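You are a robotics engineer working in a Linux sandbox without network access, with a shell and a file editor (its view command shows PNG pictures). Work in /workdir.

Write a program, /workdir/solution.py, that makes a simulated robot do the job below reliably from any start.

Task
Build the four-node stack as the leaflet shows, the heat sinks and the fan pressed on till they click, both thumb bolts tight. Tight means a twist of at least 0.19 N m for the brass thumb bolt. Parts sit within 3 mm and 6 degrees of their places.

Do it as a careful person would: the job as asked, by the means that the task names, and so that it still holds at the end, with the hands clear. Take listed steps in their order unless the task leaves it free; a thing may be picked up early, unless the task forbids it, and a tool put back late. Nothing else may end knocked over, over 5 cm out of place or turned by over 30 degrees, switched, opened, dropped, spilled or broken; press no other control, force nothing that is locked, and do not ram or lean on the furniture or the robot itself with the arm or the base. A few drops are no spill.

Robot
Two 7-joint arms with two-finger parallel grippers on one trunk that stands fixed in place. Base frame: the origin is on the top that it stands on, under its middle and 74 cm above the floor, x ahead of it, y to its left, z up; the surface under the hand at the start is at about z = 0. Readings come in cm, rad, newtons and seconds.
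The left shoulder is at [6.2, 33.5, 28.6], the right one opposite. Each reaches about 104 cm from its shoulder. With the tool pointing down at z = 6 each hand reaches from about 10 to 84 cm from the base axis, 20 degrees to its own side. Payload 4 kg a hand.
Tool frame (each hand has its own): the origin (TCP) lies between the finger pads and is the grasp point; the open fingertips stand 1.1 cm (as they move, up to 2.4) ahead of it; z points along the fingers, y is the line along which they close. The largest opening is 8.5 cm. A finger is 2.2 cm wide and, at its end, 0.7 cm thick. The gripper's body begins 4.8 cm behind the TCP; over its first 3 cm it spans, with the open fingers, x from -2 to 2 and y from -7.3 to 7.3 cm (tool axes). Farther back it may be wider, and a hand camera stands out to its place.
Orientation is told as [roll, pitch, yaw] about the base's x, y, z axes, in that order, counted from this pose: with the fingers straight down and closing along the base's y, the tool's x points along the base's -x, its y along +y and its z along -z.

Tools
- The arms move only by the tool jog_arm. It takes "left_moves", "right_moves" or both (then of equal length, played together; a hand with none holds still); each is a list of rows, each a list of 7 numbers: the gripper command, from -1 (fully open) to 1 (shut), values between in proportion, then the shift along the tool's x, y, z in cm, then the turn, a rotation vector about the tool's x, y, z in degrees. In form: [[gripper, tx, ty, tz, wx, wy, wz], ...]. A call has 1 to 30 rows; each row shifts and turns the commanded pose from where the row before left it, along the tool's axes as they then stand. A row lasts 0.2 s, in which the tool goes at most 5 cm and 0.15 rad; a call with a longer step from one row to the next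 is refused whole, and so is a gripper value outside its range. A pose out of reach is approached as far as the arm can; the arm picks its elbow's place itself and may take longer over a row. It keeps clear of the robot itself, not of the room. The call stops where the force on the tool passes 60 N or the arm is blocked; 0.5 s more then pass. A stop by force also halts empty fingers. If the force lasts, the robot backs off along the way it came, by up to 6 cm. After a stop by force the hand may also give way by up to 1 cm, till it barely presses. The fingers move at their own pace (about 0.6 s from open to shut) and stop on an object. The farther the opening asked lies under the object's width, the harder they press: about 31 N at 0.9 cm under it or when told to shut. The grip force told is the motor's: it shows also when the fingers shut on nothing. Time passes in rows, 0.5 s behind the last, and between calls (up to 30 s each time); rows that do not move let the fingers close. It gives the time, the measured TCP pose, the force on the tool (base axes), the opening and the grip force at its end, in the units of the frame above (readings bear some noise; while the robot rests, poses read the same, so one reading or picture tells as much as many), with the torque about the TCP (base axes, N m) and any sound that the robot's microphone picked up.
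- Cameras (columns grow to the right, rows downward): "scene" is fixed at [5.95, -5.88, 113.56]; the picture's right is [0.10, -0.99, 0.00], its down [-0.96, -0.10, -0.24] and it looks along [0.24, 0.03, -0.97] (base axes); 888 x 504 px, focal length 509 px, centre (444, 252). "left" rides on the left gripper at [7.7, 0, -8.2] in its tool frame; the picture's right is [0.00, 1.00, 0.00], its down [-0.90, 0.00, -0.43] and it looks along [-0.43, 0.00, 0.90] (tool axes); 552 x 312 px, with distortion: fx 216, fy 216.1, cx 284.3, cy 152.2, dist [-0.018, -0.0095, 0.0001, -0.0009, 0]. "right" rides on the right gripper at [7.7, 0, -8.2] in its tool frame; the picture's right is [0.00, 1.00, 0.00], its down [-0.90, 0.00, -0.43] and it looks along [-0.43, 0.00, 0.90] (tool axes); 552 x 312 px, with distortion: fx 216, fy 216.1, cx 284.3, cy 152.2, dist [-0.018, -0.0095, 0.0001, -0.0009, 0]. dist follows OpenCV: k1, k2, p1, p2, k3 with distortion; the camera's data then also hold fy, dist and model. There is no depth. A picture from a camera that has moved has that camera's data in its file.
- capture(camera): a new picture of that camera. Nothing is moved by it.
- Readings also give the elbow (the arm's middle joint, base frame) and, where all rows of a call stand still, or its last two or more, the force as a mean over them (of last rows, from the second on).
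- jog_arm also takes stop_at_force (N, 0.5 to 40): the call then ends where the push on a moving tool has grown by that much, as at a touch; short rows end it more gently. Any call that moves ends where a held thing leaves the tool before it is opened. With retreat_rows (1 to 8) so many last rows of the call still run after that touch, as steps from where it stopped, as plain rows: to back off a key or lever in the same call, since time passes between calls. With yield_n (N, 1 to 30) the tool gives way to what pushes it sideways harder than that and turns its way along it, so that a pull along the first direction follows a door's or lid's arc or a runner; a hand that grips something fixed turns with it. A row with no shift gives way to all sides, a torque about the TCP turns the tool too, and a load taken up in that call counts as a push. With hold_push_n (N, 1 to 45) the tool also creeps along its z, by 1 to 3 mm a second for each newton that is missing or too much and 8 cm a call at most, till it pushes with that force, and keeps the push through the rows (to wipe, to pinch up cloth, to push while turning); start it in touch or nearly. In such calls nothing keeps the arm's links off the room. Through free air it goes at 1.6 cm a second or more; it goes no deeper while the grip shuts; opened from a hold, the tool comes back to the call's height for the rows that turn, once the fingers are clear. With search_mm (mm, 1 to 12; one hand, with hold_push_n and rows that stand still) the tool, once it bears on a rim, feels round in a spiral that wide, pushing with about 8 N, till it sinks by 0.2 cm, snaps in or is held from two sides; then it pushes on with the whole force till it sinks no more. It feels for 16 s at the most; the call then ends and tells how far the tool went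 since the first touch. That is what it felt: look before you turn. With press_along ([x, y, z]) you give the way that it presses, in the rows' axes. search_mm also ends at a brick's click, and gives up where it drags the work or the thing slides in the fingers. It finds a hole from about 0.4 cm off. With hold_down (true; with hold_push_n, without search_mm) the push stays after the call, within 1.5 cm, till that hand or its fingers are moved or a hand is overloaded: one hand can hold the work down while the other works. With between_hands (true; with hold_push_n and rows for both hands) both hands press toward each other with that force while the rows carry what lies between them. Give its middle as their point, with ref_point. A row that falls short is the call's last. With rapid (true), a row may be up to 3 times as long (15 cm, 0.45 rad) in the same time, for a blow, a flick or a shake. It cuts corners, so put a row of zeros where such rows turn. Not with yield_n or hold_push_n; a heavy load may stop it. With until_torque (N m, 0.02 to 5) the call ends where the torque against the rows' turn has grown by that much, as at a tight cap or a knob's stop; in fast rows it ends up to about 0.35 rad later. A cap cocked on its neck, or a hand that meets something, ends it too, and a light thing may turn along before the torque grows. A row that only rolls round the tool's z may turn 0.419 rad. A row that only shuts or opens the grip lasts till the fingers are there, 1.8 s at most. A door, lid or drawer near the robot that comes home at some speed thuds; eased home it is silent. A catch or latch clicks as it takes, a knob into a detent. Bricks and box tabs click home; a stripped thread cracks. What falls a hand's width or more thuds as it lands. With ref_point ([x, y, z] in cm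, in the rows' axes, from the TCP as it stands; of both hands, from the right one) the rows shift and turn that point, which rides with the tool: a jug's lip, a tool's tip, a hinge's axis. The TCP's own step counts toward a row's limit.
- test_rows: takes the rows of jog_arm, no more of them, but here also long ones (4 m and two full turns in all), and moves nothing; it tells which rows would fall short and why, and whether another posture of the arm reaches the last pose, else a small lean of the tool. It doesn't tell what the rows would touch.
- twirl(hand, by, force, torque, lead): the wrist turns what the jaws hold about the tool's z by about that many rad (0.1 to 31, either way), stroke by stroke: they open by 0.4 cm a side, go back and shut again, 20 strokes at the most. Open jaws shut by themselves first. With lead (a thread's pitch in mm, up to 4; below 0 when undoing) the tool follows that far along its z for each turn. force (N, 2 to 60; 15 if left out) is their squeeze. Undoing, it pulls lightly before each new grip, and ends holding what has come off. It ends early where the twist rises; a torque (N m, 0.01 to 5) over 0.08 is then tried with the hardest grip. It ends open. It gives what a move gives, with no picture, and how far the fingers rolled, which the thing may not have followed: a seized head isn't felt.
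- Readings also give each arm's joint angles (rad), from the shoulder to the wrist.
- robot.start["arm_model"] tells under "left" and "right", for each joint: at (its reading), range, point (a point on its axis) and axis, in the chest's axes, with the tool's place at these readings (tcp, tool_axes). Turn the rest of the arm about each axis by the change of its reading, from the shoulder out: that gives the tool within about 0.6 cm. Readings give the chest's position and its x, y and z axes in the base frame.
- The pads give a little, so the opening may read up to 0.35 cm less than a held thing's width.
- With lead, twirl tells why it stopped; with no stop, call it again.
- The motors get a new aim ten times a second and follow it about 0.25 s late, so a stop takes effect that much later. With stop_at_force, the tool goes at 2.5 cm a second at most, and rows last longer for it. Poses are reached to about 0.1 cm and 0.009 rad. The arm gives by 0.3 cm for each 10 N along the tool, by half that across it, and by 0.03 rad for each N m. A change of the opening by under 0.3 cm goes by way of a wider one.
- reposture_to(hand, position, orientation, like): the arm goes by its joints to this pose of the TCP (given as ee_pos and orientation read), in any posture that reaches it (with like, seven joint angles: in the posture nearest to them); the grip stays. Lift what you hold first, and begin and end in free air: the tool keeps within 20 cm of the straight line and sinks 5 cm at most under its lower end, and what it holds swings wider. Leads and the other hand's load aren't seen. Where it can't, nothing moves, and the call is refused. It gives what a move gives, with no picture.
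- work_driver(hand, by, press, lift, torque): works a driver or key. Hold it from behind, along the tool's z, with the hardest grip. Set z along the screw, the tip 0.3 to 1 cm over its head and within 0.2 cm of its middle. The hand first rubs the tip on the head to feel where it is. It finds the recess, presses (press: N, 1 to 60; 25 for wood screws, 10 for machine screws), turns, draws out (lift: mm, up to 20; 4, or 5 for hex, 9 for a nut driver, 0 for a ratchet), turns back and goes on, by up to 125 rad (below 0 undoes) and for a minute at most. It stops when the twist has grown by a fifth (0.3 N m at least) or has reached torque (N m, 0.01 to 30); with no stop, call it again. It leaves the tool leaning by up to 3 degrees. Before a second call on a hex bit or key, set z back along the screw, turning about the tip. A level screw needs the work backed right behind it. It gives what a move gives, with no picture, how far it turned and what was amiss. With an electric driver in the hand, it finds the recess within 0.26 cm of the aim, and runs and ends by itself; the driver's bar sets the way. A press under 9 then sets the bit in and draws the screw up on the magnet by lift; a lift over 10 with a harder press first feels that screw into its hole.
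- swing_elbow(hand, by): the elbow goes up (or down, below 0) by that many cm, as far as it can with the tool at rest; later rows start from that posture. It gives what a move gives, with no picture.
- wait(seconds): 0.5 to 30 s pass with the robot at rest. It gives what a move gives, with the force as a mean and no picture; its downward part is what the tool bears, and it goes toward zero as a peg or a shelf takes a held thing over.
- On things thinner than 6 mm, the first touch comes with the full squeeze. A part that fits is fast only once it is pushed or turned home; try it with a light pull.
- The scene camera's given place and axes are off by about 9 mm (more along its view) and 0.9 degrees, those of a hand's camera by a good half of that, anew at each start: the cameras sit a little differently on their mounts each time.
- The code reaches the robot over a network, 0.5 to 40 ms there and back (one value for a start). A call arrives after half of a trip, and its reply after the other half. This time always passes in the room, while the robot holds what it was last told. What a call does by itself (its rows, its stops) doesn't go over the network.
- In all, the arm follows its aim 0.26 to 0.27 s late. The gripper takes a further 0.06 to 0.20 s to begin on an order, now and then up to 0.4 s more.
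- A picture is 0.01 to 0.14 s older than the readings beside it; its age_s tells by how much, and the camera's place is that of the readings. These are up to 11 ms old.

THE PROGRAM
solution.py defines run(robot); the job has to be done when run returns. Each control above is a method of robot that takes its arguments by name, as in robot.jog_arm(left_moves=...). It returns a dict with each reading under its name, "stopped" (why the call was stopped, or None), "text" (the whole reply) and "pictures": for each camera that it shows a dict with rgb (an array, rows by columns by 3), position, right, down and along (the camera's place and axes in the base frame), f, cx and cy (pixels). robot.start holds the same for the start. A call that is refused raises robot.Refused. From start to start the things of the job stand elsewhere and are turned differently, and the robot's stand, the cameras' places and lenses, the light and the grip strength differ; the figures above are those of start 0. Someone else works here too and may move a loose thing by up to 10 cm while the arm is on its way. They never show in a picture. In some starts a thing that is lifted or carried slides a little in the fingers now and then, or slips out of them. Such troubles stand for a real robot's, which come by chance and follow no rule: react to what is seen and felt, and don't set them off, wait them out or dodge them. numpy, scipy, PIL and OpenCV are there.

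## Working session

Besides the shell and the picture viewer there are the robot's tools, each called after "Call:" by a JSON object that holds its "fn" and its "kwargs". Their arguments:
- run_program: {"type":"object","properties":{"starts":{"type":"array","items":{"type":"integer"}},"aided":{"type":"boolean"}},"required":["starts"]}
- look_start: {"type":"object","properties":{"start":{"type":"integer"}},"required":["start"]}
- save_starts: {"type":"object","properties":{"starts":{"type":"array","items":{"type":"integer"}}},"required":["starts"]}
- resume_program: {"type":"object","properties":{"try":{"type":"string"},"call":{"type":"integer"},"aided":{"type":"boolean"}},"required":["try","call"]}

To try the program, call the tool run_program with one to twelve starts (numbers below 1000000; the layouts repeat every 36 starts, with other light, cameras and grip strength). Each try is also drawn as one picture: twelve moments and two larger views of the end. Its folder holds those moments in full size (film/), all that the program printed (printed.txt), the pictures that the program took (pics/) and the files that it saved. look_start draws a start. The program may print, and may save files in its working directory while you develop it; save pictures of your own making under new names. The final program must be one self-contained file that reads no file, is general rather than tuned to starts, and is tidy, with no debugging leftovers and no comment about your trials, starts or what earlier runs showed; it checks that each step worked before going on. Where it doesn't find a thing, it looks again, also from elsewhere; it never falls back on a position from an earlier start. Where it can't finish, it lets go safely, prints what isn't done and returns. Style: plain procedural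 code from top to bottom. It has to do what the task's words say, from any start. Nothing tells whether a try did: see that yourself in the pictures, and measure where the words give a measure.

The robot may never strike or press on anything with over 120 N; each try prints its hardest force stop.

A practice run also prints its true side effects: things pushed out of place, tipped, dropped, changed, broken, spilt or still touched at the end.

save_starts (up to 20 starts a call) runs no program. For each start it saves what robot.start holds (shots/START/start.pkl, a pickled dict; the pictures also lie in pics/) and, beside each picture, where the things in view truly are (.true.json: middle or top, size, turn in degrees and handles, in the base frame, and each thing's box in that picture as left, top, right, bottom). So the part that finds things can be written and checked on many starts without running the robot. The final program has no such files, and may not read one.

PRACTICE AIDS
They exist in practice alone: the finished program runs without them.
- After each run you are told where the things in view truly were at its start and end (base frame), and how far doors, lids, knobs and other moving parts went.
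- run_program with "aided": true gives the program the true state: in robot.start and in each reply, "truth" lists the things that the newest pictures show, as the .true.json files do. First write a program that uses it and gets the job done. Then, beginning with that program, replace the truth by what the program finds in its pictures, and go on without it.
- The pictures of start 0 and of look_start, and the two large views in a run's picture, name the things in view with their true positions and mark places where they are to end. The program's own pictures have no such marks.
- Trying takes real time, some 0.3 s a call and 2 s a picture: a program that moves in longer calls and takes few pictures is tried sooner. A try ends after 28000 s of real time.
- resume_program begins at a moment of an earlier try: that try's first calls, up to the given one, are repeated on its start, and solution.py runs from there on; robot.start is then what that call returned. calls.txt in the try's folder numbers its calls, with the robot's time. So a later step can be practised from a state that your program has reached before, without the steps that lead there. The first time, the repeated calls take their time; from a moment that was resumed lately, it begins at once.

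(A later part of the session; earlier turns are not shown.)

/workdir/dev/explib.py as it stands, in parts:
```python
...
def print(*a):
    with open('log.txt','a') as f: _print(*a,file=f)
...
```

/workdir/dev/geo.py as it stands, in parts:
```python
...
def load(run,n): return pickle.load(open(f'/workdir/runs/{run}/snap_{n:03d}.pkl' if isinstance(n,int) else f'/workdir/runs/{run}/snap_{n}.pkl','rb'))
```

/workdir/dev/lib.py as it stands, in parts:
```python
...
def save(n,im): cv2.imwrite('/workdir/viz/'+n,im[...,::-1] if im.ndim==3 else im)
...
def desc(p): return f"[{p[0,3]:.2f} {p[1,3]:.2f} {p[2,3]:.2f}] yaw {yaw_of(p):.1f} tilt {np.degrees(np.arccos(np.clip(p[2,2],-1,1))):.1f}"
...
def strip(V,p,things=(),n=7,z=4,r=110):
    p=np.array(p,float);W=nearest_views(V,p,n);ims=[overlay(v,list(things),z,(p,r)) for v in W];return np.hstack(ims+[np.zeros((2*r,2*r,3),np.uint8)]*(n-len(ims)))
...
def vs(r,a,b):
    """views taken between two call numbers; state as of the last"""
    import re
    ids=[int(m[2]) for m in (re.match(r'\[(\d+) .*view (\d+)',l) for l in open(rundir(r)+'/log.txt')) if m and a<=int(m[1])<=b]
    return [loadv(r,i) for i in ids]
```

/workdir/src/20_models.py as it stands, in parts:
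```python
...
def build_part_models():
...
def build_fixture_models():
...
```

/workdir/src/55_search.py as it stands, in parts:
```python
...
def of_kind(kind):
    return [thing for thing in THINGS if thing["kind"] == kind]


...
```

```bash
cd /workdir; cat src/70_handle.py src/80_job.py
```

```text
# ---------------------------------------------------------------- picking and placing

SEAT_DEPTHS = {"drive": 0.9, "heat sink": 0.24, "fan": 0.8}
CLICKING = ("heat sink", "fan")


def screens_for(*things):
    return thing_solids([one for one in THINGS if not any(one is thing for thing in things)], "solids")


def let_go(hand):
    """Opens the fingers a little and draws them up and away."""
    arm = ARMS[hand]
    arm["load"]["pose"] = tool_pose(hand) @ arm["load"]["in hand"]
    arm["load"]["tumbled"] |= load_lost(hand)
    set_opening(hand, max(arm["load"]["width"], reading(hand, "opening")) + RELEASE_GAP)
    arm["load"] = None
    move_line(hand, lifted(arm["aim"], USUAL_RISE), 1.0, stop_at_force=15)


def approach(plan):
    """Brings the fingers down beside a thing, after a last look that it is still there; tells whether they got there."""
    thing, hand, kind = plan["thing"], plan["hand"], plan["thing"]["kind"]
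    set_opening(hand, plan["opening"])
    if not travel(hand, plan["posture"]):
        return False
    above = ARMS[hand]["aim"]
    pose, score = fit(kind, thing["pose"], [take_view(hand)], screens_for(thing), RESTING / 3, rounds=(6, 1))
    if kind == "bolt" and pose[2, 2] > 0.9:
        pose = shift(*(pose - thing["pose"])[:3, 3]) @ thing["pose"]
    LOG("last look", kind, round(score, 2), step_between(thing["pose"], pose) * [10, 10, 10, 57, 57, 57])  #DEV
    if score < 0.08 or not same_pose(kind, pose, thing["pose"], 0.3, 6):
        if not alike(MISSES, plan["tool"], 4, 180).any():
            return False
        pose = thing["pose"]
    tool, thing["pose"] = pose @ inverse(thing["pose"]) @ plan["tool"], pose
    move_line(hand, tool, 0.5, stop_at_force=6)
    if distance(tool_pose(hand), tool) < 0.35:
        return True
    move_line(hand, above, 1.0)
    return False


def push(plan):
    """Shoves a thing along the bench; tells whether the fingers went all the way."""
    hand = plan["hand"]
    if not approach(plan):
        return False
    done = move_line(hand, shift(*plan["stroke"]) @ ARMS[hand]["aim"], 0.4,
                     stop_at_force=25 if plan["thing"]["kind"] == "base" else 6)
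    move_line(hand, shift(*-0.6 * unit(plan["stroke"])) @ ARMS[hand]["aim"], 0.5)
    move_line(hand, lifted(ARMS[hand]["aim"], USUAL_RISE), 1.0, stop_at_force=15)
    return done


def pick_up(plan):
    """Grasps a thing and lifts it; tells whether the hand then holds it."""
    thing, hand, width = plan["thing"], plan["hand"], plan["grasp"]["width"]
    arm, rise = ARMS[hand], rise_of(thing["kind"], thing["pose"])
    if not approach(plan):
        return False
    tool, tip = arm["aim"], shift(0, 0, 2)
    offset = step_between(tool_pose(hand) @ tip, thing["pose"] @ plan["grasp"]["pose"] @ tip) * [1, 0, 1, 0, 1, 0]
    thing["in hand"] = tip @ nudge(offset) @ inverse(plan["grasp"]["pose"] @ tip)
    thing["width"], arm["load"] = width, thing
    least = width - 0.4 if plan["job"] == "seat" else 0.7
    if least < set_opening(hand, 0) < plan["opening"] - 0.5:
        move_line(hand, lifted(tool, rise), 0.5, stop_at_force=15)
        if load_lost(hand) or distance(tool_pose(hand), tool) > rise - 1:
            return not load_lost(hand)
        move_line(hand, tool, 0.5, stop_at_force=6)
    set_opening(hand, plan["opening"])
    arm["load"] = None
    move_line(hand, lifted(tool, rise), 1.0)
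    return False


def check_load(hand, view):
    """Measures how the load sits in the fingers, where it may have slid down and turned."""
    load = ARMS[hand]["load"]
    kind, pads = load["kind"], view["tool"] @ shift(0, 0, 1.8)
    tight, wide = np.array([0.06, 0.04, 0.03, 0.005, 0.01, 0.01]), np.array([0.2, 0.04, 0.15, 0.01, 0.08, 0.01])
    if kind in ("heat sink", "drive", "bolt"):
        wide = tight * [1, 1, 4, 1, 1, 1]
    pose, score = fit(kind, load["pose"], [view], thing_solids([]), tight, pads, (6, 1))
    slid, slid_score = max((fit(kind, shift(0, 0, -drop) @ load["pose"], [view], thing_solids([]), wide, pads, (30, 10, 1))
                            for drop in (0.1, 0.35, 0.6, 0.85)), key=lambda entry: entry[1])
    LOG("in hand", round(score, 2), step_between(pads, pose @ inverse(load["pose"]) @ pads) * [10, 10, 10, 57, 57, 57], round(slid_score, 2), step_between(pads, slid @ inverse(load["pose"]) @ pads) * [10, 10, 10, 57, 57, 57], "SLID" * int(slid_score > 1.25 * score))  #DEV
    load["pose"] = slid if slid_score > 1.25 * score else pose
    load["in hand"] = inverse(view["tool"]) @ load["pose"]


def check_plate(view):
    """The pose of the stack's top plate in a picture; None if its place is in plain sight and it is not there."""
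    plate, screens = top_plate(), screens_for(top_plate())
    pose, score = fit(plate["kind"], plate["pose"], [view], screens, RESTING / 3, rounds=(10, 1))
    LOG("support", plate["kind"], round(score, 2), round(exposure(plate["kind"], plate["pose"], view, screens), 2), step_between(plate["pose"], pose) * [10, 10, 10, 57, 57, 57])  #DEV
    if score < 0.1:
        return None if exposure(plate["kind"], plate["pose"], view, screens) > 0.3 else plate["pose"]
    if plate is STACK[0] or not same_pose(plate["kind"], pose, plate["pose"], 0.25, 2):
        shift_thing(plate, pose)
    return pose


def measured_seat(kind, plate_pose, view):
    """Where the next part has to go. Plates are set halfway toward the stack's axis, so that the bolt holes stay in line."""
    support, offset = seat_of(kind)
    pose = plate_pose @ inverse(top_plate()["pose"]) @ support["pose"]
    if kind in (*DECKS, "roof"):
        pose = support["pose"] @ nudge(step_between(support["pose"], pose) / 2)
    if kind == "heat sink":
        pose = fit("board", pose, [view], screens_for(support), RESTING / 4, rounds=(6, 1))[0]
    return pose @ offset


def heard_snap():
    return "snap" in STATE["reply"]["text"].partition("heard")[2]


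def set_down(hand, tool, start, force):
    """Lowers the load from `start` cm above a tool pose until it bears; tells how much too high it stays."""
    if move_line(hand, lifted(tool, start), 1.0, stop_at_force=6):
        move_line(hand, lifted(tool, -0.5), 0.15, stop_at_force=force)
    LOG("down", (tool_pose(hand) - tool)[:3, 3] * 10)  #DEV
    return tool_pose(hand)[2, 3] - tool[2, 3]


def spiral(tool, number, stretch):
    """One of the level shifts of a tool that cover a growing oval, long in the way that a load can slide."""
    x, y = 0.06 * np.sqrt(number) * np.array([stretch * np.cos(2.4 * number), np.sin(2.4 * number)])
    return shift(*x * np.cross(tool[:3, 1], [0, 0, 1]) + y * tool[:3, 1] * [1, 1, 0]) @ tool


def insert(hand, goal):
    """Feels the load into its seat, trying all around the measured place; tells whether it went in."""
    load = ARMS[hand]["load"]
    tool, depth = goal @ inverse(load["in hand"]), SEAT_DEPTHS.get(load["kind"], 0.6)
    heights = [depth]
    for number in range(11):
        heights.append(set_down(hand, spiral(tool, number, 1.3), max(heights) + 0.4, 4))
        sunk = heights[-1] < max(0.3 * depth, max(heights[1:]) - 0.85 * depth)
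        if load["kind"] in CLICKING:
            if sunk and not heard_snap():
                move_line(hand, lifted(ARMS[hand]["aim"], -1), 0.1, stop_at_force=14)
            sunk = heard_snap()
        if load_lost(hand) or heights[-1] > depth + 1:
            break
        if sunk:
            return not move_line(hand, lifted(ARMS[hand]["aim"], -0.6), 0.1, stop_at_force=4)
        move_line(hand, lifted(ARMS[hand]["aim"], max(heights) + 0.3 - heights[-1]), 1.0)
    return False


def insert_bolt(hand, goal):
    """Feeds a bolt down its hole, feeling around wherever its tip meets a rim; tells whether it went to the bottom."""
    tool, height, number = goal @ inverse(ARMS[hand]["load"]["in hand"]), rise_of("bolt", goal) - 1.6, 0
    while number < 30 and not load_lost(hand):
        reached = set_down(hand, spiral(tool, number, 2.0), height + 0.4, 2.5)
        if reached < 0.3:
            return not load_lost(hand)
        if reached < height - 2.2:
            tool, height, number = spiral(tool, number, 2.0), reached, 0
        number += 1
        move_line(hand, lifted(ARMS[hand]["aim"], max(height - reached, 0) + 0.3), 1.0)
    return False


def sits_well(hand, thing, goal):
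    """Whether the part that the hand has just let go of is seen in its seat, if need be from more sides."""
    views = [take_view(hand)]
    for more, spread in ((0, RESTING / 3), (2, LOOSE / 3)):
        views += look_around(middle(thing["kind"], goal), more)
        pose, score = fit(thing["kind"], goal, views, screens_for(thing), spread, rounds=(10, 1))
        LOG("after", thing["kind"], round(score, 2), step_between(goal, pose) * [10, 10, 10, 57, 57, 57])  #DEV
        if score > (0.1 if more else 0.17) and same_pose(thing["kind"], pose, goal, 0.25, 4):
            return True
    return False


def seat_load(plan):
    """Carries the load to the stack, sets it in its seat and lets go; tells whether it sits there."""
    thing, hand, kind = plan["thing"], plan["hand"], plan["thing"]["kind"]
    for _ in range(2):
        if load_lost(hand) or not travel(hand, plan["arrival"]):
            return False
        view = take_view(hand)
        plate_pose = None if load_lost(hand) else check_plate(view)
        if plate_pose is None:
            return False
        check_load(hand, view)
        goal = measured_seat(kind, plate_pose, view)
        if insert_bolt(hand, goal) if kind == "bolt" else insert(hand, goal):
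            let_go(hand)
            return kind in CLICKING or sits_well(hand, thing, goal)
        move_line(hand, lifted(ARMS[hand]["aim"], view["tool"][2, 3] - tool_pose(hand)[2, 3]), 0.5, stop_at_force=15)
    return False


def set_aside(hand, goals=()):
    """Puts the load down at one of the goals or else on any free spot; failing that, on what is right below it."""
    load = ARMS[hand]["load"]
    for places in [goals] + [free_places(load, ways) for ways in attitudes(load["kind"])]:
        if load_lost(hand) or not len(places):
            continue
        tools, rise = places @ inverse(load["in hand"]), rise_of(load["kind"], places[0])
        costs, joints = grasp_costs(hand, tools, (load["width"], load["width"] + RELEASE_GAP), rise, standing())
        best = np.argmin(costs + 0.3 * abs(joints - reading(hand, "joint angles")).max(axis=1))
        if np.isfinite(costs[best]) and travel(hand, joints[best]):
            if rise > USUAL_RISE:
                insert_bolt(hand, places[best])
            else:
                set_down(hand, tools[best], 1.5, 3)
            break
    else:
        if not load_lost(hand):
            move_line(hand, shift(0, 0, 2.5 - tool_pose(hand)[2, 3]) @ ARMS[hand]["aim"], 0.5, stop_at_force=3)
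    let_go(hand)


def carry_out(plan):
    """Pushes, moves or seats a thing as planned, and leaves the hand empty; tells whether that worked."""
    hand = plan["hand"]
    if plan["job"] == "push":
        return push(plan)
    worked = pick_up(plan) and (plan["job"] == "detour" or seat_load(plan))
    if ARMS[hand]["load"]:
        seat_missed = not worked and not load_lost(hand)
        set_aside(hand, [plan["goal"]] * (plan["job"] == "detour"))
        if seat_missed:
            find_stack()
    return worked


def install(kind):
    """Puts the next part of a kind on the stack; tells whether it is there."""
    surveys = 0
    for attempt in range(24):
        plans = next_plans(kind)
        plan = cheapest(plans)
        if (plan["cost"] >= NO_WAY and surveys < 3) or attempt % 10 == 9:
            surveys += 1
            LOG("NOTE survey for", kind, plan["cost"])  #DEV
            search_bench(kind, 2.0 * surveys)
            continue
        if not plans:
            break
        thing, place, seated = plan["thing"], plan["thing"]["pose"], False
        LOG("PLAN", kind, plan["job"] if thing["sure"] else "look", plan["thing"]["kind"] * (plan["thing"]["kind"] != kind), plan["hand"], round(plan["cost"], 1), DESC(plan["thing"]["pose"]), "to " + DESC(plan["goal"]) if plan["job"] != "seat" else "", "tool", DESC(inverse(plan["thing"]["pose"]) @ plan["tool"]), round(plan["opening"], 1), plan.get("stroke", ""))  #DEV
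        if thing["sure"] and carry_out(plan):
            seated = plan["job"] == "seat"
        elif thing["sure"]:
            LOG("MISS")  #DEV
            MISSES.append(plan["tool"])
            thing["sure"] = False
        if not seated and find_again(thing) and thing["kind"] == kind and kind not in CLICKING:
            seated = same_pose(kind, thing["pose"], seat_pose(kind), 0.25, 4)
        if seated:
            thing.update(seated=True, pose=seat_pose(kind))
            STACK.append(thing)
        if thing["kind"] == "board" and place[2, 3] > 0.3 and distance(place, thing["pose"]) > 5:
            look_under(place)
        if seated:
            return True
    return False


# ---------------------------------------------------------------- the bolts

RUNNING_TORQUE = 0.1
FINAL_TORQUES = (0.27, 0.25, 0.235, 0.22)   # N m, less each time the knob slips; the task asks for at least 0.19


def make_room():
    """Shoves the bare base away from the robot's column if no hand could turn a bolt where it stands."""
    for _ in range(3):
        cost = stroke_cost(STACK[0])
        plans = [plan for plan in plan_push(STACK[0], (1.5, 3, 4.5), stroke_cost) if plan["cost"] < cost] if cost > 14 else []
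        LOG("ROOM", cost, cheapest(plans)["cost"], cheapest(plans).get("stroke"))  #DEV
        if not plans:
            return
        if not push(cheapest(plans)):
            MISSES.append(cheapest(plans)["tool"])
        find_stack()


def turn_down(hand, start, angle):
    """Turns a knob stroke by stroke, held lightly while it runs free; tells whether it twice bore a final torque."""
    turned, firm, holds, slips = 0.0, False, 0, 0
    whole_thread = 360 * THREAD_LENGTH / THREAD_PITCH
    for _ in range(150):
        move_line(hand, start, 3.5)
        set_opening(hand, 0 if firm else KNOB_WIDTH - 0.4)
        stroke, pace, torque = (40, 0.6, FINAL_TORQUES[min(slips, 3)]) if firm else (angle, 3.5, RUNNING_TORQUE)
        move_line(hand, start @ turn(2, stroke) @ shift(0, 0, THREAD_PITCH * stroke / 360), pace, until_torque=torque)
        resisted = stopped_by("torque")
        turned += np.degrees(step_between(start, tool_pose(hand))[5])
        LOG("stroke", round(turned), firm, resisted, reading(hand, "ft_force"), reading(hand, "ft_torque")[2], reading(hand, "finger_force"))  #DEV
        start = shift(*np.clip(0.004 * reading(hand, "ft_force"), -0.03, 0.03) * [1, 1, 0]) @ start
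        holds = holds + 1 if firm and resisted else 0
        slips = slips if resisted else (slips + 1) * firm
        firm = resisted or turned > 1.15 * whole_thread
        set_opening(hand, KNOB_WIDTH + 1.0)
        if holds == 2 or turned > 1.4 * whole_thread:
            break
    move_line(hand, start, 3.5)
    return holds == 2


def knob_offset(bolt, hole, view):
    """How far a bolt's knob is seen from where it sits when screwed home, as a shift."""
    spread = np.array([0.05, 0.05, 0.15, 1e-5, 1e-5, 1e-5])
    fits = [fit("bolt", shift(0, 0, rise) @ hole, [view], screens_for(bolt), spread, rounds=(10, 1)) for rise in (0, THREAD_LENGTH)]
    LOG("knob", *[((pose - hole)[:3, 3] * 10, round(score, 2)) for pose, score in fits])  #DEV
    return (max(fits, key=lambda entry: entry[1])[0] - hole)[:3, 3]


def tighten(bolt):
    """Screws a bolt that stands in its hole down to the final torque; tells whether it is then tight and home."""
    home = inverse(top_plate()["pose"]) @ shift(0, 0, -THREAD_LENGTH) @ bolt["pose"]
    for _ in range(3):
        plans = plan_strokes(top_plate()["pose"] @ home, standing(bolt))
        if not plans:
            return False
        plan = min(plans, key=lambda one: one["cost"] + np.sum(miss_costs(one["tool"])))
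        hand = plan["hand"]
        LOG("TIGHTEN", hand, plan["angle"], plan["cost"], plan["posture"])  #DEV
        MISSES.append(plan["tool"])
        set_opening(hand, KNOB_WIDTH + 1.0)
        view = take_view(hand) if travel(hand, plan["posture"]) else None
        roof = check_plate(view) if view else None
        if roof is None:
            find_stack()
            continue
        start = plan["tool"].copy()
        start[:2, 3] = (roof @ home)[:2, 3] + knob_offset(bolt, roof @ home, view)[:2]
        move_line(hand, lifted(start, 3.0))
        tight = move_line(hand, start, 0.5, stop_at_force=5) and turn_down(hand, start, plan["angle"])
        move_line(hand, lifted(start, 4.0), 1.0)
        view = take_view(hand)
        roof = check_plate(view)
        if tight and roof is not None and knob_offset(bolt, roof @ home, view)[2] < 0.6 * THREAD_LENGTH:
            return True
    return False


# ---------------------------------------------------------------- the job

def build(undone):
    """Works through the list of steps and strikes out each one that is done."""
    first_survey()
    for attempt in (1, 2):
        if not of_kind("base"):
            search_bench("base", 3.0 * attempt)
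    if not of_kind("base"):
        return
    STACK.extend(of_kind("base"))
    STACK[0]["seated"] = True
    for thing in standing(*STACK):
        if thing["kind"] in ORDER and not thing["sure"]:
            find_again(thing)
    make_room()
    for kind in ORDER:
        if not install(kind):
            return
        undone.remove(f"fit the {kind}")
    for bolt in [thing for thing in STACK if thing["kind"] == "bolt"]:
        if tighten(bolt):
            undone.remove("tighten a bolt")


def run(robot):
    for collection in (STATE, ARMS, THINGS, STACK, MISSES):
        collection.clear()
    STATE.update(robot=robot, reply=robot.start)
    for hand in HANDS:
        learn_arm(hand)
    build_part_models()
    build_fixture_models()
    build_grasps()
    undone = [f"fit the {kind}" for kind in ORDER] + ["tighten a bolt"] * 2
    try:
        build(undone)
    except robot.Refused as refusal:
        print("The robot refused a call:", refusal)
    for hand in sorted(HANDS, key=parked):
        if ARMS[hand]["load"]:
            set_aside(hand)
        park(hand)
    print("Not done: " + ", ".join(undone) if undone else "The stack is built and both bolts are tight.")
    LOG("RESULT", undone)  #DEV
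```

```bash
cd /workdir; cat /tmp/par_23_*.txt | cut -c1-220; cat dev/again2.py; cat dev/build.sh; cat dev/drop.py; cat dev/trace.py; ps aux | grep python | head
```

```text
23_43 176 drive 0.10 0.17 BAD(d0.1 t16) 0.12 FAIL [([24.0, 0.5, 5.0], 0), ([24.0, 0.1, 2.8], 0)]
23_43 468 drive [drive 0.7>0.2] 0.21
23_43 697 drive 0.15 [red deck 0.7>0.1] 0.21
23_43 736 drive 0.26 BAD(d1.8 t22) FAIL [([24.0, 0.2, 5.6], 0)]
23_43 875 drive 0.13 [roof 2.4>0.1] [rack 99.0>99.0 by 5.1] 0.15 0.18
23_43 991 drive [red deck 0.7>0.0] 0.26
23_43 1043 heat sink 0.44 BAD(d11.7 t0) FAIL []
23_43 1072 red deck [roof 2.4>0.1] 0.43
23_43 1110 board [roof 2.4>0.1] 0.23
23_43 1128 board [roof 2.4>0.1] 0.20
23_43 1216 board [roof 2.4>0.1] 0.20
23_43 1311 board [red deck 3.8>0.1] 0.39
23_62 459 drive 0.20 BAD(d15.0 t29) 0.30
23_62 593 drive 0.15 BAD(d2.3 t28) 0.09 BAD(d2.5 t8) 0.06 BAD(d8.0 t19) FAIL [([65.8, -23.5, 1.4], 180)]
23_64 107 blue deck [red deck 4.2>0.0] 0.44
23_64 173 board [red deck 4.2>0.1] 0.25
23_64 215 board [red deck 4.2>0.1] [fan 99.0>99.0 by 0.4] 0.30
23_64 453 blue deck [red deck 4.2>0.1] 0.42
23_64 473 blue deck [red deck 4.2>0.1] [board 1.0>0.1] 0.46
23_64 10 episodes
23_66 226 heat sink 0.35 BAD(d17.7 t0) FAIL []
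23_66 248 heat sink 0.40 BAD(d18.0 t0) FAIL []
23_66 357 drive [roof 1.4>0.1] 0.32
23_66 415 heat sink 0.31 BAD(d19.8 t0) FAIL []
23_66 472 board [roof 1.4>0.1] 0.25
23_66 513 board [roof 1.9>0.1] 0.42
23_66 631 drive [roof 1.9>0.1] 0.09 BAD(d11.4 t41) 0.15 0.16
23_66 676 drive [roof 1.9>0.1] 0.13 BAD(d13.5 t2) 0.18
23_66 711 drive [roof 1.6>0.1] 0.10 BAD(d15.7 t45) [red deck 1.7>0.1] 0.19 0.03 BAD(d10.8 t6) FAIL [([36.7, -3.7, 1.1], 180)]
23_66 793 drive [roof 1.6>0.1] 0.07 BAD(d18.0 t23) 0.15 BAD(d25.0 t13) [red deck 1.7>0.1] 0.21
23_66 821 drive 0.09 BAD(d36.6 t0) [roof 1.6>0.1] 0.09 BAD(d20.4 t0) 0.06 BAD(d23.4 t36) FAIL [([30.9, -1.4, 5.6], 0), ([30.9, -1.5, 2.8], 0), ([30.9, -1.5, 8.4], 0), ([36.7, -3.7, 1.1], 180)]
23_66 953 drive 0.09 BAD(d36.9 t0) [roof 1.6>0.2] 0.09 BAD(d14.5 t0) 0.05 BAD(d23.3 t37) FAIL [([30.9, -1.4, 5.6], 0), ([30.9, -1.5, 2.8], 0), ([30.9, -1.5, 8.4], 0), ([36.7, -3.7, 1.1], 180)]
23_66 18 episodes
exec(open('/workdir/dev/lib.py').read())
import re
build_part_models();build_fixture_models()
NAMES.update({'roof fan':'fan','brass thumb bolt':'bolt'})
def episodes(r):
    ids=[];E=[]
    for l in open(rundir(r)+'/log.txt'):
        m=re.search(r'view (\d+)',l)
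        if m: ids.append(int(m[1]))
        m=re.search(r'found again (.*?) (13|27|8) (\S+)',l)
        if m:
            if m[2]=='13': E.append((m[1],l.split()[0][1:],[]))
            E[-1][2].append((ids[-3:],int(m[2]),float(m[3])))
    return E
def aim_of(V):
    A=[];B=[]
    for v in V:
        C=camera_pose(v);d=C[:3,:3]@unit(np.array([0,-.2,1]));M=np.eye(3)-np.outer(d,d);A.append(M);B.append(M@C[:3,3])
    return np.linalg.lstsq(np.vstack(A),np.hstack(B),rcond=None)[0]
def mid(k,p): return apply(p,[0,0,KNOB_TOP/2]) if k=='bolt' else middle(k,p)
def truths(r,ids): return list({(t['name'],*t['centre']):t for i in ids for t in pickle.load(open(f'{rundir(r)}/v{i:03d}.pkl','rb'))['truth'] or []}.values())
def tilt(p): return np.degrees(np.arccos(np.clip(p[2,2],-1,1)))
def run_ep(r,kind,c,R):
    out=[];allids=[];carry=None;ok=False
    for ids,reach,old in R:
        allids+=ids;V=[loadv(r,i) for i in allids];T=truths(r,allids);spot=aim_of(V[-3:])
        if carry: THINGS[:],STACK[:]=carry
        B={id(t):t['pose'] for t in THINGS};refresh(V,spot,reach+5);carry=list(THINGS),list(STACK)
        for t in THINGS:
            if t['pose'] is not B[id(t)] and (not t['seated'] or t is top_plate()):
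                e=[min([np.linalg.norm(mid(t['kind'],p)-u['centre']) for u in T if NAMES.get(u['name'],u['name'])==t['kind']]+[99]) for p in (B[id(t)],t['pose'])]
                out.append(f"[{t['kind']} {e[0]:.1f}>{e[1]:.1f}{' WORSE' if e[1]>e[0]+.2 else ''}{' by %.1f'%distance(B[id(t)],t['pose']) if e[0]>50 else ''}]")
        s,p=(search(kind,V,spot,reach)+[(0,np.eye(4))])[0]
        U=[u for u in T if NAMES.get(u['name'],u['name'])==kind]
        d,u=min([(np.linalg.norm(mid(kind,p)-u['centre']),u) for u in U]+[(99,{'tilt':0})],key=lambda e:e[0])
        dt=min(abs(tilt(p)-u['tilt']),abs(180-tilt(p)-u['tilt']) if kind in SMALL_PARTS else 99);ok=d<.45 and dt<8
        out.append(f"{s:.2f}"+('' if ok else f' BAD(d{d:.1f} t{dt:.0f})'))
        if s>sure_score(kind): break
    if not ok or s<.7*sure_score(kind): out.append('FAIL '+str([(u['centre'],u['tilt']) for u in U if all(np.linalg.norm(mid(kind,t['pose'])-u['centre'])>.6 for t in of_kind(kind))]))
    return out
if __name__=='__main__':
  for r in sys.argv[1:]:
    n=0
    for kind,c,R in episodes(r):
        o=run_ep(r,kind,c,R);n+=1
        if any(w in ' '.join(o) for w in('BAD','FAIL','[')): print(r,c,kind,*o,flush=True)
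    print(r,n,'episodes')
cd /workdir; cat src/*.py $* dev/trace.py > solution.py; python -m pyflakes solution.py 2>/dev/null; python -c "compile(open('/workdir/solution.py').read(),'s','exec')"; date

# dev only: lets go of loads on purpose to exercise the recovery
_CAP=4200
_rp=reposture; _DR=np.random.default_rng(); _dropped=set()
def reposture(hand,start,end):
    l=ARMS[hand]['load']
    if l and id(l) not in _dropped and not load_lost(hand) and _DR.random()<{'bolt':.45,'fan':.5,'roof':.35,'drive':.2}.get(l['kind'],.12):
        _dropped.add(id(l)); _rp(hand,start,start+(end-start)*_DR.uniform(.15,.9))
        LOG('NOTE DROP',l['kind'],DESC(tool_pose(hand)@l['in hand']))
        set_opening(hand,l['width']+1); set_opening(hand,0); return False
    return _rp(hand,start,end)


# ---- development tracing
import pickle as _pk, time as _tm, traceback as _tb
_CAP=globals().get('_CAP',3200); _T0=_tm.time(); _N={'calls':0,'view':0}
def LOG(*a):
    with open('log.txt','a') as f:
        with np.printoptions(precision=2,suppress=True,linewidth=250): print(f"[{_N['calls']} {STATE.get('reply',{}).get('time_s',0):.0f}s r{_tm.time()-_T0:.0f} c{_tm.process_time():.0f}]",*a,file=f)
class _Spy:
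    def __init__(s,r): s.r=r; s.start=r.start; s.Refused=r.Refused
    def __getattr__(s,n):
        def f(**k):
            if STATE['reply']['time_s']>_CAP: raise SystemError('time cap')
            try: r=getattr(s.r,n)(**k)
            except s.Refused as e: LOG('REFUSED',n,str(e)[:200],k.get('position'),k.get('like')); raise
            _N['calls']+=1
            if n not in('capture','wait','test_rows'):
                h=k.get('hand') or ('left' if 'left_moves' in k else 'right')
                ex=[l[:230] for l in r['text'].split('\n') if not l.startswith(('left_','right_','time_s','chest','left joints','right joints'))]
                ex=['TOUCH' if 'as much as was asked' in e else e for e in ex]
                dq=f" dq={abs(np.array(k['like'])-r[h+'_joint angles']).max():.2f}" if 'like' in k else ''
                LOG('  .',n[:5],h[0],np.array(r[h+'_ee_pos']),np.degrees(r[h+'_orientation']).round(1),'F',np.array(r[h+'_ft_force']),'o',r[h+'_opening'],dq,{a:b for a,b in k.items() if a not in('hand','position','orientation','like','left_moves','right_moves')} or '',*ex)
            if n=='capture' and r.get('truth'): _N['truth']=r['truth']; _truth(r,k['camera'])
            return r
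        return f
_NAMES={'stack base':'base','node board':'board','silver drive':'drive','white roof':'roof','black heat sink':'heat sink','brass thumb bolt':'bolt','black fan':'fan'}
_said=set()
def _truth(r,h):
    l=ARMS[h]['load']
    if l: l['pose']=tool_pose(h)@l['in hand']
    for t in r['truth']:
        k=_NAMES.get(t['name'],t['name']); c=[u for u in THINGS if u['kind']==k]
        if not c: continue
        mid=lambda u: apply(u['pose'],[0,0,KNOB_TOP/2]) if k=='bolt' else middle(k,u['pose'])
        u=min(c,key=lambda u:np.linalg.norm(mid(u)-t['centre'])); d=t['centre']-mid(u)
        if u is l and np.linalg.norm(d)<3: LOG('TRUE load',k,'off(tool mm)',d@tool_pose(h)[:3,:3]*10,'tilt',t['tilt'],round(np.degrees(np.arccos(min(u['pose'][2,2],1)))))
        elif np.linalg.norm(d)>.35 and (k,*t['centre']) not in _said: _said.add((k,*t['centre'])); LOG('TRUE differs',k,t['centre'],t['yaw'],t['tilt'],'by',d)
_mv=make_view
def make_view(hand,picture):
    v=_mv(hand,picture); v['id']=_N['view']; _N['view']+=1
    _pk.dump({'view':v,'stack':STACK,'arms':ARMS,'things':THINGS,'state':{k:(x if k!='reply' else {a:b for a,b in x.items() if a!='pictures'}) for k,x in STATE.items() if k not in('robot','views')},'calls':_N['calls'],'truth':_N.get('truth')},open(f"v{v['id']:03d}.pkl",'wb'))
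    LOG('  view',v['id'],hand); return v
_run=run
def run(robot):
    try: _run(_Spy(robot))
    except SystemError as e: LOG('STOP',e)
    except Exception: LOG('CRASH',_tb.format_exc()); raise
    finally: LOG('END')
def DESC(p): return f"[{p[0,3]:.2f} {p[1,3]:.2f} {p[2,3]:.2f}] yaw {np.degrees(np.arctan2(p[1,0],p[0,0])):.1f} tilt {np.degrees(np.arccos(np.clip(p[2,2],-1,1))):.1f}"
agent    10242  0.0  0.0   3528  2400 ?        S    22:04   0:00 xargs -n 1 -P 2 sh -c python dev/again2.py $0 > /tmp/par_$0.txt 2>&1
agent    10243  0.0  0.1   5260  4208 ?        S    22:04   0:00 sh -c python dev/again2.py $0 > /tmp/par_$0.txt 2>&1 23_43
agent    10253  0.0  0.1   5260  4188 ?        S    22:11   0:00 sh -c python dev/again2.py $0 > /tmp/par_$0.txt 2>&1 23_62
agent    10498  0.0  0.0   4320  2672 ?        S    22:14   0:00 grep python
```

```bash
cd /workdir; cat dev/lib.py | head -70; cat dev/l.sh dev/m.sh dev/c.sh; python - <<'E'
import json,glob
f=sorted(glob.glob('shots/*/*.true.json')+glob.glob('shots/*/pics/*.true.json'))
import collections
c=collections.Counter()
for x in f:
    j=json.load(open(x))
    for t in (j if isinstance(j,list) else j.get('things',j.get('truth',[]))): c[t['name']]+=1
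print(c)
E
```

```text
import glob,pickle,json,sys,time,os
for _f in sorted(glob.glob('/workdir/src/*.py')): exec(compile(open(_f).read(),_f,'exec'))
np.set_printoptions(precision=2,suppress=True,linewidth=220)
def LOG(*a): pass
class Fake: pass
def start_of(s):
    r=Fake();r.start=pickle.load(open(f'/workdir/shots/{s}/start.pkl','rb'));STATE.clear();THINGS.clear();STATE.update(robot=r,reply=r.start)
    for h in HANDS: learn_arm(h)
    return [make_view(h,r.start['pictures'][h]) for h in HANDS]
def truth(s):
    T={}
    for c in ['scene','left','right']:
        for t in json.load(open(f'/workdir/shots/{s%36}/pics/000_{c}.true.json'))['things']: T[(t['name'],tuple(t['centre']))]=t
    return list(T.values())
def rundir(r):
    a,_,b=str(r).partition('_'); return sorted(glob.glob(f'/workdir/runs/{int(a):03d}_start'+(b or '*')))[0]
def loadv(r,i,state=True):
    d=pickle.load(open(f'{rundir(r)}/v{i:03d}.pkl','rb'))
    if state:
        ARMS.clear();ARMS.update(d['arms']);THINGS[:]=d['things'];STACK[:]=d.get('stack',[]);STATE.clear();STATE.update(d['state'])
    return d['view']
def nviews(r): return len(glob.glob(rundir(r)+'/v*.pkl'))
def save(n,im): cv2.imwrite('/workdir/viz/'+n,im[...,::-1] if im.ndim==3 else im)
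def tile(ims,n):
    ims=list(ims)
    while len(ims)%n: ims.append(ims[0]*0)
    return np.vstack([np.hstack(ims[i:i+n]) for i in range(0,len(ims),n)])
def survey_of(r,n=18):
    f=f'/tmp/sv_{r}.pkl'
    if not os.path.exists(f):
        V=[loadv(r,i) for i in range(min(n,nviews(r)))]; THINGS.clear()
        for h in HANDS: ARMS[h]['mount']=np.eye(4); calibrate_by_features(h,V)
        find_walls(V); pickle.dump((V,ARMS,STATE),open(f,'wb'))
    V,a,s=pickle.load(open(f,'rb')); ARMS.clear();ARMS.update(a);STATE.clear();STATE.update(s);THINGS.clear(); return V
def mosaic(V,z,x0,x1,y0,y1,res=.1,p=6):
    X,Y=np.meshgrid(np.arange(x1,x0,-res),np.arange(y1,y0,-res),indexing='ij');P=np.dstack([X,Y,X*0+z]);acc=0;W=1e-12
    for v in V:
        px=project(v,P);w=(sample(open_pixels(v),px,cv2.INTER_NEAREST)*(30/np.linalg.norm(P-camera_pose(v)[:3,3],axis=2))**p)[...,None]
        acc=acc+w*sample(v['rgb'],px);W=W+w
    return (acc/W).astype(np.uint8)
def yaw_of(p): return np.degrees(np.arctan2(p[1,0],p[0,0]))
def desc(p): return f"[{p[0,3]:.2f} {p[1,3]:.2f} {p[2,3]:.2f}] yaw {yaw_of(p):.1f} tilt {np.degrees(np.arccos(np.clip(p[2,2],-1,1))):.1f}"
def overlay(v,things,z=2,crop=None):
    im=cv2.resize(v['rgb'],None,fx=z,fy=z,interpolation=cv2.INTER_CUBIC); S=thing_solids(things,'solids')
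    for t in things:
        if 'edges' not in MODELS[t['kind']]: continue
        e=MODELS[t['kind']]['edges'];p=apply(t['pose'],e[:,:3]);p+=e[:,6:]*unit(np.cross(e[:,3:6]@t['pose'][:3,:3].T,p-camera_pose(v)[:3,3]))
        for q in (project(v,p[in_sight(v,p,S)])+.5)*z-.5: cv2.circle(im,(int(q[0]*16),int(q[1]*16)),10 if z<3 else 16,(255,0,255) if 'red' not in t['kind'] and t['kind']!='mat' else (0,255,255),-1,cv2.LINE_AA,4)
    if crop is not None:
        c=project(v,np.array(crop[0],float))*z;r=crop[1]; im=cv2.warpAffine(im,np.float32([[1,0,int(r-c[0])],[0,1,int(r-c[1])]]),(2*r,2*r))
    return im
DESC=desc
NAMES={'stack base':'base','node board':'board','silver drive':'drive','white roof':'roof','black heat sink':'heat sink'}
def check(s):
    out=[]
    for t in truth(s):
        k=NAMES.get(t['name'],t['name']); c=[u for u in THINGS if u['kind']==k]
        if k not in MODELS: continue
        if not c: out.append(f'MISSING {k}');continue
        u=min(c,key=lambda u:np.linalg.norm(middle(k,u['pose'])-t['centre']));d=np.linalg.norm(middle(k,u['pose'])-t['centre']);per=MODELS[k]['period']
        dy=abs((yaw_of(u['pose'])-t['yaw']+per/2)%per-per/2);dt=abs(np.degrees(np.arccos(min(u['pose'][2,2],1)))-t['tilt'])
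        if d>.25 or dy>(6 if k=='heat sink' else 2.5) or dt>3: out.append(f"BAD {k} {t['centre']} yaw {t['yaw']} tilt {t['tilt']}: d {d:.2f} dyaw {dy:.1f} dtilt {dt:.1f} sc {u['score']:.2f}")
    return out
def world(r):
    V=survey_of(r);a,s,T=pickle.load(open(f'/workdir/dev/world_{r.split("_")[1]}.pkl','rb'));ARMS.update(a);THINGS[:]=T
    for v in V: v.pop('open',0)
    return V
def strip(V,p,things=(),n=7,z=4,r=110):
    p=np.array(p,float);W=nearest_views(V,p,n);ims=[overlay(v,list(things),z,(p,r)) for v in W];return np.hstack(ims+[np.zeros((2*r,2*r,3),np.uint8)]*(n-len(ims)))
def by_calls(r,c):
# l.sh RUN_START [pattern]
r=$(printf %03d ${1%_*}); grep -v "   \. \|  view\|found [^a]\|spare\|mount ch\|calibrated" /workdir/runs/${r}_start${1#*_}/log.txt | grep -E "${2:-.}" | sed -E 's/ r[0-9]+ c[0-9]+\]/]/; s/ +/ /g' | cut -c1-190
# m.sh RUN_START : short story: only plans that are not plain, or that were followed by trouble
sh /workdir/dev/l.sh $1 "PLAN|MISS|TIGHT|ROOM|RESULT|stack|REFUS|CRASH|Error|NOTE|STOP|again|way up|TRUE diff|left the tool" | sed -E 's/tool \[.*//; s/ by \[.*//; s/TRUE differs/TRUE/; s/heat sink/sink/g; s/-?0\.00\]/0]/g; s/ tilt 0\.0//g; s/found again/  ag/; s/(  ag.*yaw.*) \[.*/\1/; s/([0-9]\.[0-9]{2})[0-9]+/\1/g; s/ [0-9]+s\]/]/; s/(TIGHTEN [a-z]+ [0-9]+).*/\1/; s/ yaw (-?[0-9]+)\.[0-9]/ y\1/g' | awk '/PLAN/&&/ seat /{ held=$0; next} {if(held&&/MISS|TRUE|NOTE/) print held; held=""; print}' | cut -c1-${2:-125}
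# c.sh RUN_START from to : all lines for calls from..to
r=$(printf %03d ${1%_*}); awk -v a=$2 -v b=$3 '{n=substr($1,2)+0} n>=a&&n<=b' /workdir/runs/${r}_start${1#*_}/log.txt | sed -E "s/ r[0-9]+ c[0-9]+\]/]/; s/ +/ /g; s/'stop_at_force': /f/" | cut -c1-${4:-200}
Counter({'silver drive': 432, 'node board': 426, 'black heat sink': 222, 'stack base': 108, 'blue deck': 108, 'green deck': 108, 'yellow deck': 108, 'red deck': 108, 'white roof': 108})
```

```bash
cd /workdir; sh dev/c.sh 23_43 1025 1050 200 | grep -v '  \. ' ; sh dev/c.sh 23_66 205 250 200 | grep -v '  \. '
```

```text
[1025 2340s] . jog_a r [ 58.51 -38.39 2.95] [ -7.6 -9.9 -102.5] F [ 0.1 -0.4 0.8] o 3.61 {f6}
[1026 2342s] . jog_a r [ 58.54 -38.37 3.12] [ -7.5 -10. -102.5] F [ 0. -0.5 2.2] o 2.28 
[1027 2344s] . jog_a r [ 59.08 -38.51 7.99] [ -7.5 -9.9 -102.5] F [0.1 0.2 0. ] o 2.28 {f15}
[1028 2346s] . repos r [ 59.03 -38.45 20.06] [ -7.1 -10.2 -105.4] F [-0.4 0.4 0.2] o 2.28 dq=0.00 
[1029 2348s] . repos r [ 39.77 -32.12 19.99] [ -0.1 -10.4 -130.7] F [ 0.3 -0.2 -0.3] o 2.28 dq=0.02 
[1030 2351s] . repos r [ 39.78 -32.1 7.95] [ 0. -10.7 -130.8] F [-0.3 0.8 0.2] o 2.28 dq=0.01 
[1031 2353s] . jog_a r [ 39.75 -31.95 4.47] [ 0.1 -10.7 -130.8] F [ 0. -0.1 0. ] o 2.28 {f6}
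[1032 2355s] . jog_a r [ 39.75 -32.11 3.28] [ 0.1 -10.6 -130.9] F [-0.2 -0.4 0.8] o 2.28 {f3} TOUCH
[1032 2357s] down [-0.77 0.31 3.15]
[1033 2357s] . jog_a r [ 39.77 -32.02 3.26] [ 0. -10.6 -130.9] F [0.3 0. 0. ] o 2.75 
[1034 2358s] . jog_a r [ 40.04 -32.01 8.26] [ 0.1 -10.6 -130.9] F [0.4 0. 0.1] o 2.75 {f15}
[1035 2361s] . repos r [ 40.65 -30.38 16.1 ] [ 0.1 -15. -120. ] F [0.6 0.2 0.6] o 2.75 dq=0.02 
[1037 2364s] view 239 right
[1038 2364s] . repos r [ 37.92 -30.88 16.13] [ -0.2 -15.1 -40. ] F [-0.2 0.4 -0.1] o 2.75 dq=0.06 
[1040 2369s] view 240 right
[1041 2369s] . repos r [ 38.17 -31.04 16.17] [ 0. 0.2 140.1] F [-0.1 0.5 -0.2] o 2.75 dq=0.02 
[1043 2378s] view 241 right
[1043 2378s] found again heat sink 13 0.44 [39.50 -32.34 0.00] yaw 49.2 tilt 0.0 [ 39.5 -32.34 0.65]
[1043 2378s] PLAN heat sink seat right 0.9 [39.50 -32.34 0.00] yaw 49.2 tilt 0.0 tool [-0.00 0.00 2.82] yaw 90.0 tilt 180.0 3.6 
[1044 2378s] . jog_a r [ 38.16 -31.04 16.16] [ 0. 0.2 140.1] F [-0.2 0.5 -0.2] o 3.63 
[1045 2382s] . repos r [ 39.48 -32.26 7.84] [ -0.1 -0.1 -40.9] F [ 0.5 -0.1 0. ] o 3.63 dq=0.06 
[1047 2392s] view 242 right
[1047 2392s] last look heat sink 0.54 [ 0.11 -0.15 0. 0. 0. 0.19]
[1048 2392s] . jog_a r [ 39.57 -32.32 2.86] [ -0.1 -0.1 -40.5] F [-0.2 -0.4 0.2] o 3.63 {f6}
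[1049 2395s] . jog_a r [ 39.57 -32.32 2.85] [ -0.1 -0.1 -40.5] F [0.6 0. 0.1] o 2.8 
[1050 2396s] . jog_a r [ 39.57 -32.14 7.89] [ -0.1 -0.1 -40.5] F [-0.3 -0.1 -0.7] o 2.8 {f15}
[205 397s] . repos r [ 45.91 -39.14 7.97] [ -0.1 -9.9 -96. ] F [ 0.9 -0.1 0.4] o 3.79 dq=0.02 
[207 399s] view 41 right
[207 399s] last look heat sink 0.46 [ 0.07 -0.08 -0. -0. 0. 0.01]
[208 399s] . jog_a r [ 45.97 -39.07 2.97] [ -0.1 -9.9 -95.9] F [-0.3 1.1 0. ] o 3.79 {f6}
[209 402s] . jog_a r [ 45.97 -39.07 2.96] [ -0.1 -9.9 -95.9] F [ 0.2 -0.3 -0.4] o 2.82 
[210 402s] . jog_a r [ 45.98 -39.14 7.95] [ -0.1 -9.9 -95.9] F [0.5 0.3 0. ] o 2.82 {f15}
[211 405s] . repos r [ 46.01 -39.24 10.95] [ -0.1 -9.9 -95.9] F [-0.7 0.5 -0.4] o 2.82 dq=0.02 
[212 406s] . repos r [ 42.8 -33.59 7.9 ] [ -0.1 -10. -100.4] F [ 0.1 -0.3 -0.2] o 2.82 dq=0.02 
[213 408s] . jog_a r [ 42.86 -33.54 4.45] [ -0.1 -9.9 -100.4] F [-0.7 0. -0.2] o 2.82 {f6}
[214 410s] . jog_a r [ 42.75 -33.66 2.94] [ -0.1 -9.9 -100.4] F [-0.5 0.1 0.2] o 2.82 {f3} TOUCH
[214 413s] down [-0.97 -1.02 -0.3 ]
[215 413s] . jog_a r [ 42.81 -33.57 2.92] [ -0.1 -9.9 -100.4] F [ 0.1 0.1 -0.7] o 3.31 
[216 414s] . jog_a r [ 42.79 -33.57 7.95] [ -0.1 -9.9 -100.5] F [ 0.2 -0.4 0.1] o 3.31 {f15}
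[217 417s] . repos r [ 42.36 -31.76 15.77] [ 0.2 -15. -80. ] F [-0.3 1.5 0.6] o 3.31 dq=0.02 
[219 419s] view 42 right
[220 419s] . repos r [ 44.89 -33.95 15.78] [ 0. -14.8 -180. ] F [-0.2 -0.3 0.5] o 3.31 dq=0.01 
[222 424s] view 43 right
[223 424s] . repos r [ 38.41 -31.33 18.06] [-17.8 0.1 80.2] F [ 0.1 -0.3 0.5] o 3.31 dq=0.08 
[224 431s] . repos r [ 38.36 -31.26 14.97] [-17.7 0.1 80.2] F [ 0.5 0. -0.4] o 3.31 dq=0.10 
[226 433s] view 44 right
[226 433s] found again heat sink 13 0.35 [42.67 -33.92 -0.00] yaw 169.4 tilt 0.0 [ 42.67 -33.92 0.65]
[226 433s] PLAN heat sink seat right 0.8 [42.67 -33.92 -0.00] yaw 169.4 tilt 0.0 tool [0.00 -0.00 2.82] yaw -90.0 tilt 180.0 3.6 
[227 433s] . jog_a r [ 38.4 -31.26 15.02] [-17.8 0.1 80.2] F [0. 0.6 0.2] o 3.61 
[228 437s] . repos r [ 42.67 -33.92 7.83] [ 0.1 0. -100.7] F [-0.3 -0.2 -0.1] o 3.61 dq=0.03 
[230 449s] view 45 right
[230 449s] last look heat sink 0.5 [-0.46 0.27 0. -0. -0. -0.05]
[231 449s] . jog_a r [ 42.63 -33.88 2.75] [ 0.1 0. -100.7] F [ 0.3 -0.4 0. ] o 3.61 {f6}
[232 452s] . jog_a r [ 42.63 -33.88 2.77] [ 0.1 0. -100.7] F [0.3 0.8 0.1] o 2.8 
[233 453s] . jog_a r [ 42.66 -33.92 7.82] [ 0.1 0. -100.7] F [ 0.2 -0.1 -0.8] o 2.8 {f15}
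[234 456s] . repos r [ 42.66 -34. 8.9 ] [ 0.1 0.1 -100.7] F [-0.4 -0.8 0.1] o 2.8 dq=0.00 
[234 456s] NOTE DROP heat sink [42.65 -34.06 6.15] yaw 169.3 tilt 0.2
[235 456s] . jog_a r [ 42.65 -34. 8.89] [ 0.1 0. -100.7] F [ 0.2 0.3 -0.2] o 3.78 
[236 457s] . jog_a r [ 42.65 -34. 8.89] [ 0.1 0. -100.7] F [ 0.3 0.1 -0.3] o 0.0 
[237 459s] . jog_a r [ 42.65 -34. 8.89] [ 0.1 0. -100.7] F [ 0. -0.5 -0.2] o 3.3 
[238 460s] . jog_a r [ 42.63 -33.95 13.99] [ 0.1 0.1 -100.7] F [-0.9 0.5 0.7] o 3.3 {f15}
[238 462s] MISS
[239 462s] . repos r [ 42.24 -31.89 16.64] [ 0. -15. -80.1] F [-0.6 0.1 0.1] o 3.3 dq=0.01 
[241 465s] view 46 right
[242 465s] . repos r [ 44.83 -34.07 16.6 ] [ 0. -14.8 -180. ] F [ 0.5 -0.2 -0.9] o 3.3 dq=0.01 
[244 470s] view 47 right
[245 470s] . repos r [ 38.34 -31.43 18.96] [-17.9 0.1 80.1] F [0. 0.4 0.1] o 3.3 dq=0.09 
[246 477s] . repos r [ 38.3 -31.45 15.95] [-17.9 0.1 80.2] F [-0.6 0.9 0.9] o 3.3 dq=0.10 
[248 479s] view 48 right
[248 479s] found again heat sink 13 0.4 [42.99 -32.62 0.00] yaw 29.2 tilt 0.0 [ 42.99 -32.62 0.65]
[249 479s] . repos r [ 44.27 -32.61 9.6 ] [ 0. -15. 0.] F [-0.2 0.5 1.1] o 3.3 dq=0.05 
```

```bash
cd /workdir; sed -n 70,120p dev/lib.py; sh dev/c.sh 23_43 855 905 200 | grep -v ' \. '
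```

```text
def by_calls(r,c):
    for i in range(nviews(r)):
        if pickle.load(open(f'{rundir(r)}/v{i:03d}.pkl','rb'))['calls']>=c: return loadv(r,i)
def vs(r,a,b):
    """views taken between two call numbers; state as of the last"""
    import re
    ids=[int(m[2]) for m in (re.match(r'\[(\d+) .*view (\d+)',l) for l in open(rundir(r)+'/log.txt')) if m and a<=int(m[1])<=b]
    return [loadv(r,i) for i in ids]
[858 1890s] view 198 right
[862 1902s] view 199 right
[866 1908s] view 200 right
[866 1908s] PLAN drive look right 6.8 [23.12 4.52 0.42] yaw 149.3 tilt 50.0 to [30.87 28.07 0.00] yaw 135.4 tilt 0.0 tool [0.17 1.44 2.14] yaw -91.8 tilt 146.7 8.0 
[869 1923s] view 201 right
[872 1926s] view 202 right
[875 1934s] view 203 right
[875 1934s] found again drive 13 0.13 [23.12 4.61 0.42] yaw 149.7 tilt 50.0 [23.54 5.34 1.13]
[878 1948s] view 204 right
[881 1953s] view 205 right
[884 1958s] view 206 right
[884 1958s] found again drive 27 0.15 [23.12 4.61 0.42] yaw 149.8 tilt 50.0 [23.54 5.33 1.13]
[887 1976s] view 207 right
[891 1982s] view 208 right
[894 1992s] view 209 right
[894 1992s] found again drive 8 0.18 [23.13 4.63 0.42] yaw 150.1 tilt 50.0 [23.55 5.36 1.13]
[897 2013s] view 210 right
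[900 2018s] view 211 right
[900 2018s] way up drive -0.3255190970561288 0.32551909705613147
[900 2018s] PLAN drive look right 7.2 [25.18 5.18 0.55] yaw 150.8 tilt 90.0 to [17.39 9.68 0.55] yaw 150.8 tilt 90.0 tool [-6.04 2.13 2.54] yaw -1.8 tilt 118.3 0 [-9.25 5.34 0. ]
[903 2042s] view 212 right
```

```bash
cd /workdir; cat > /tmp/a.py <<'E'
exec(open('/workdir/dev/lib.py').read())
build_part_models();build_fixture_models()
V=vs('23_43',869,884)
r=of_kind('rack')[0];print(desc(r['pose']))
save('a.png',strip(V,r['pose'][:3,3],[r],n=5,z=2,r=130))
E
python /tmp/a.py
```

```text
[46.81 -15.65 0.00] yaw 176.3 tilt 0.0
```

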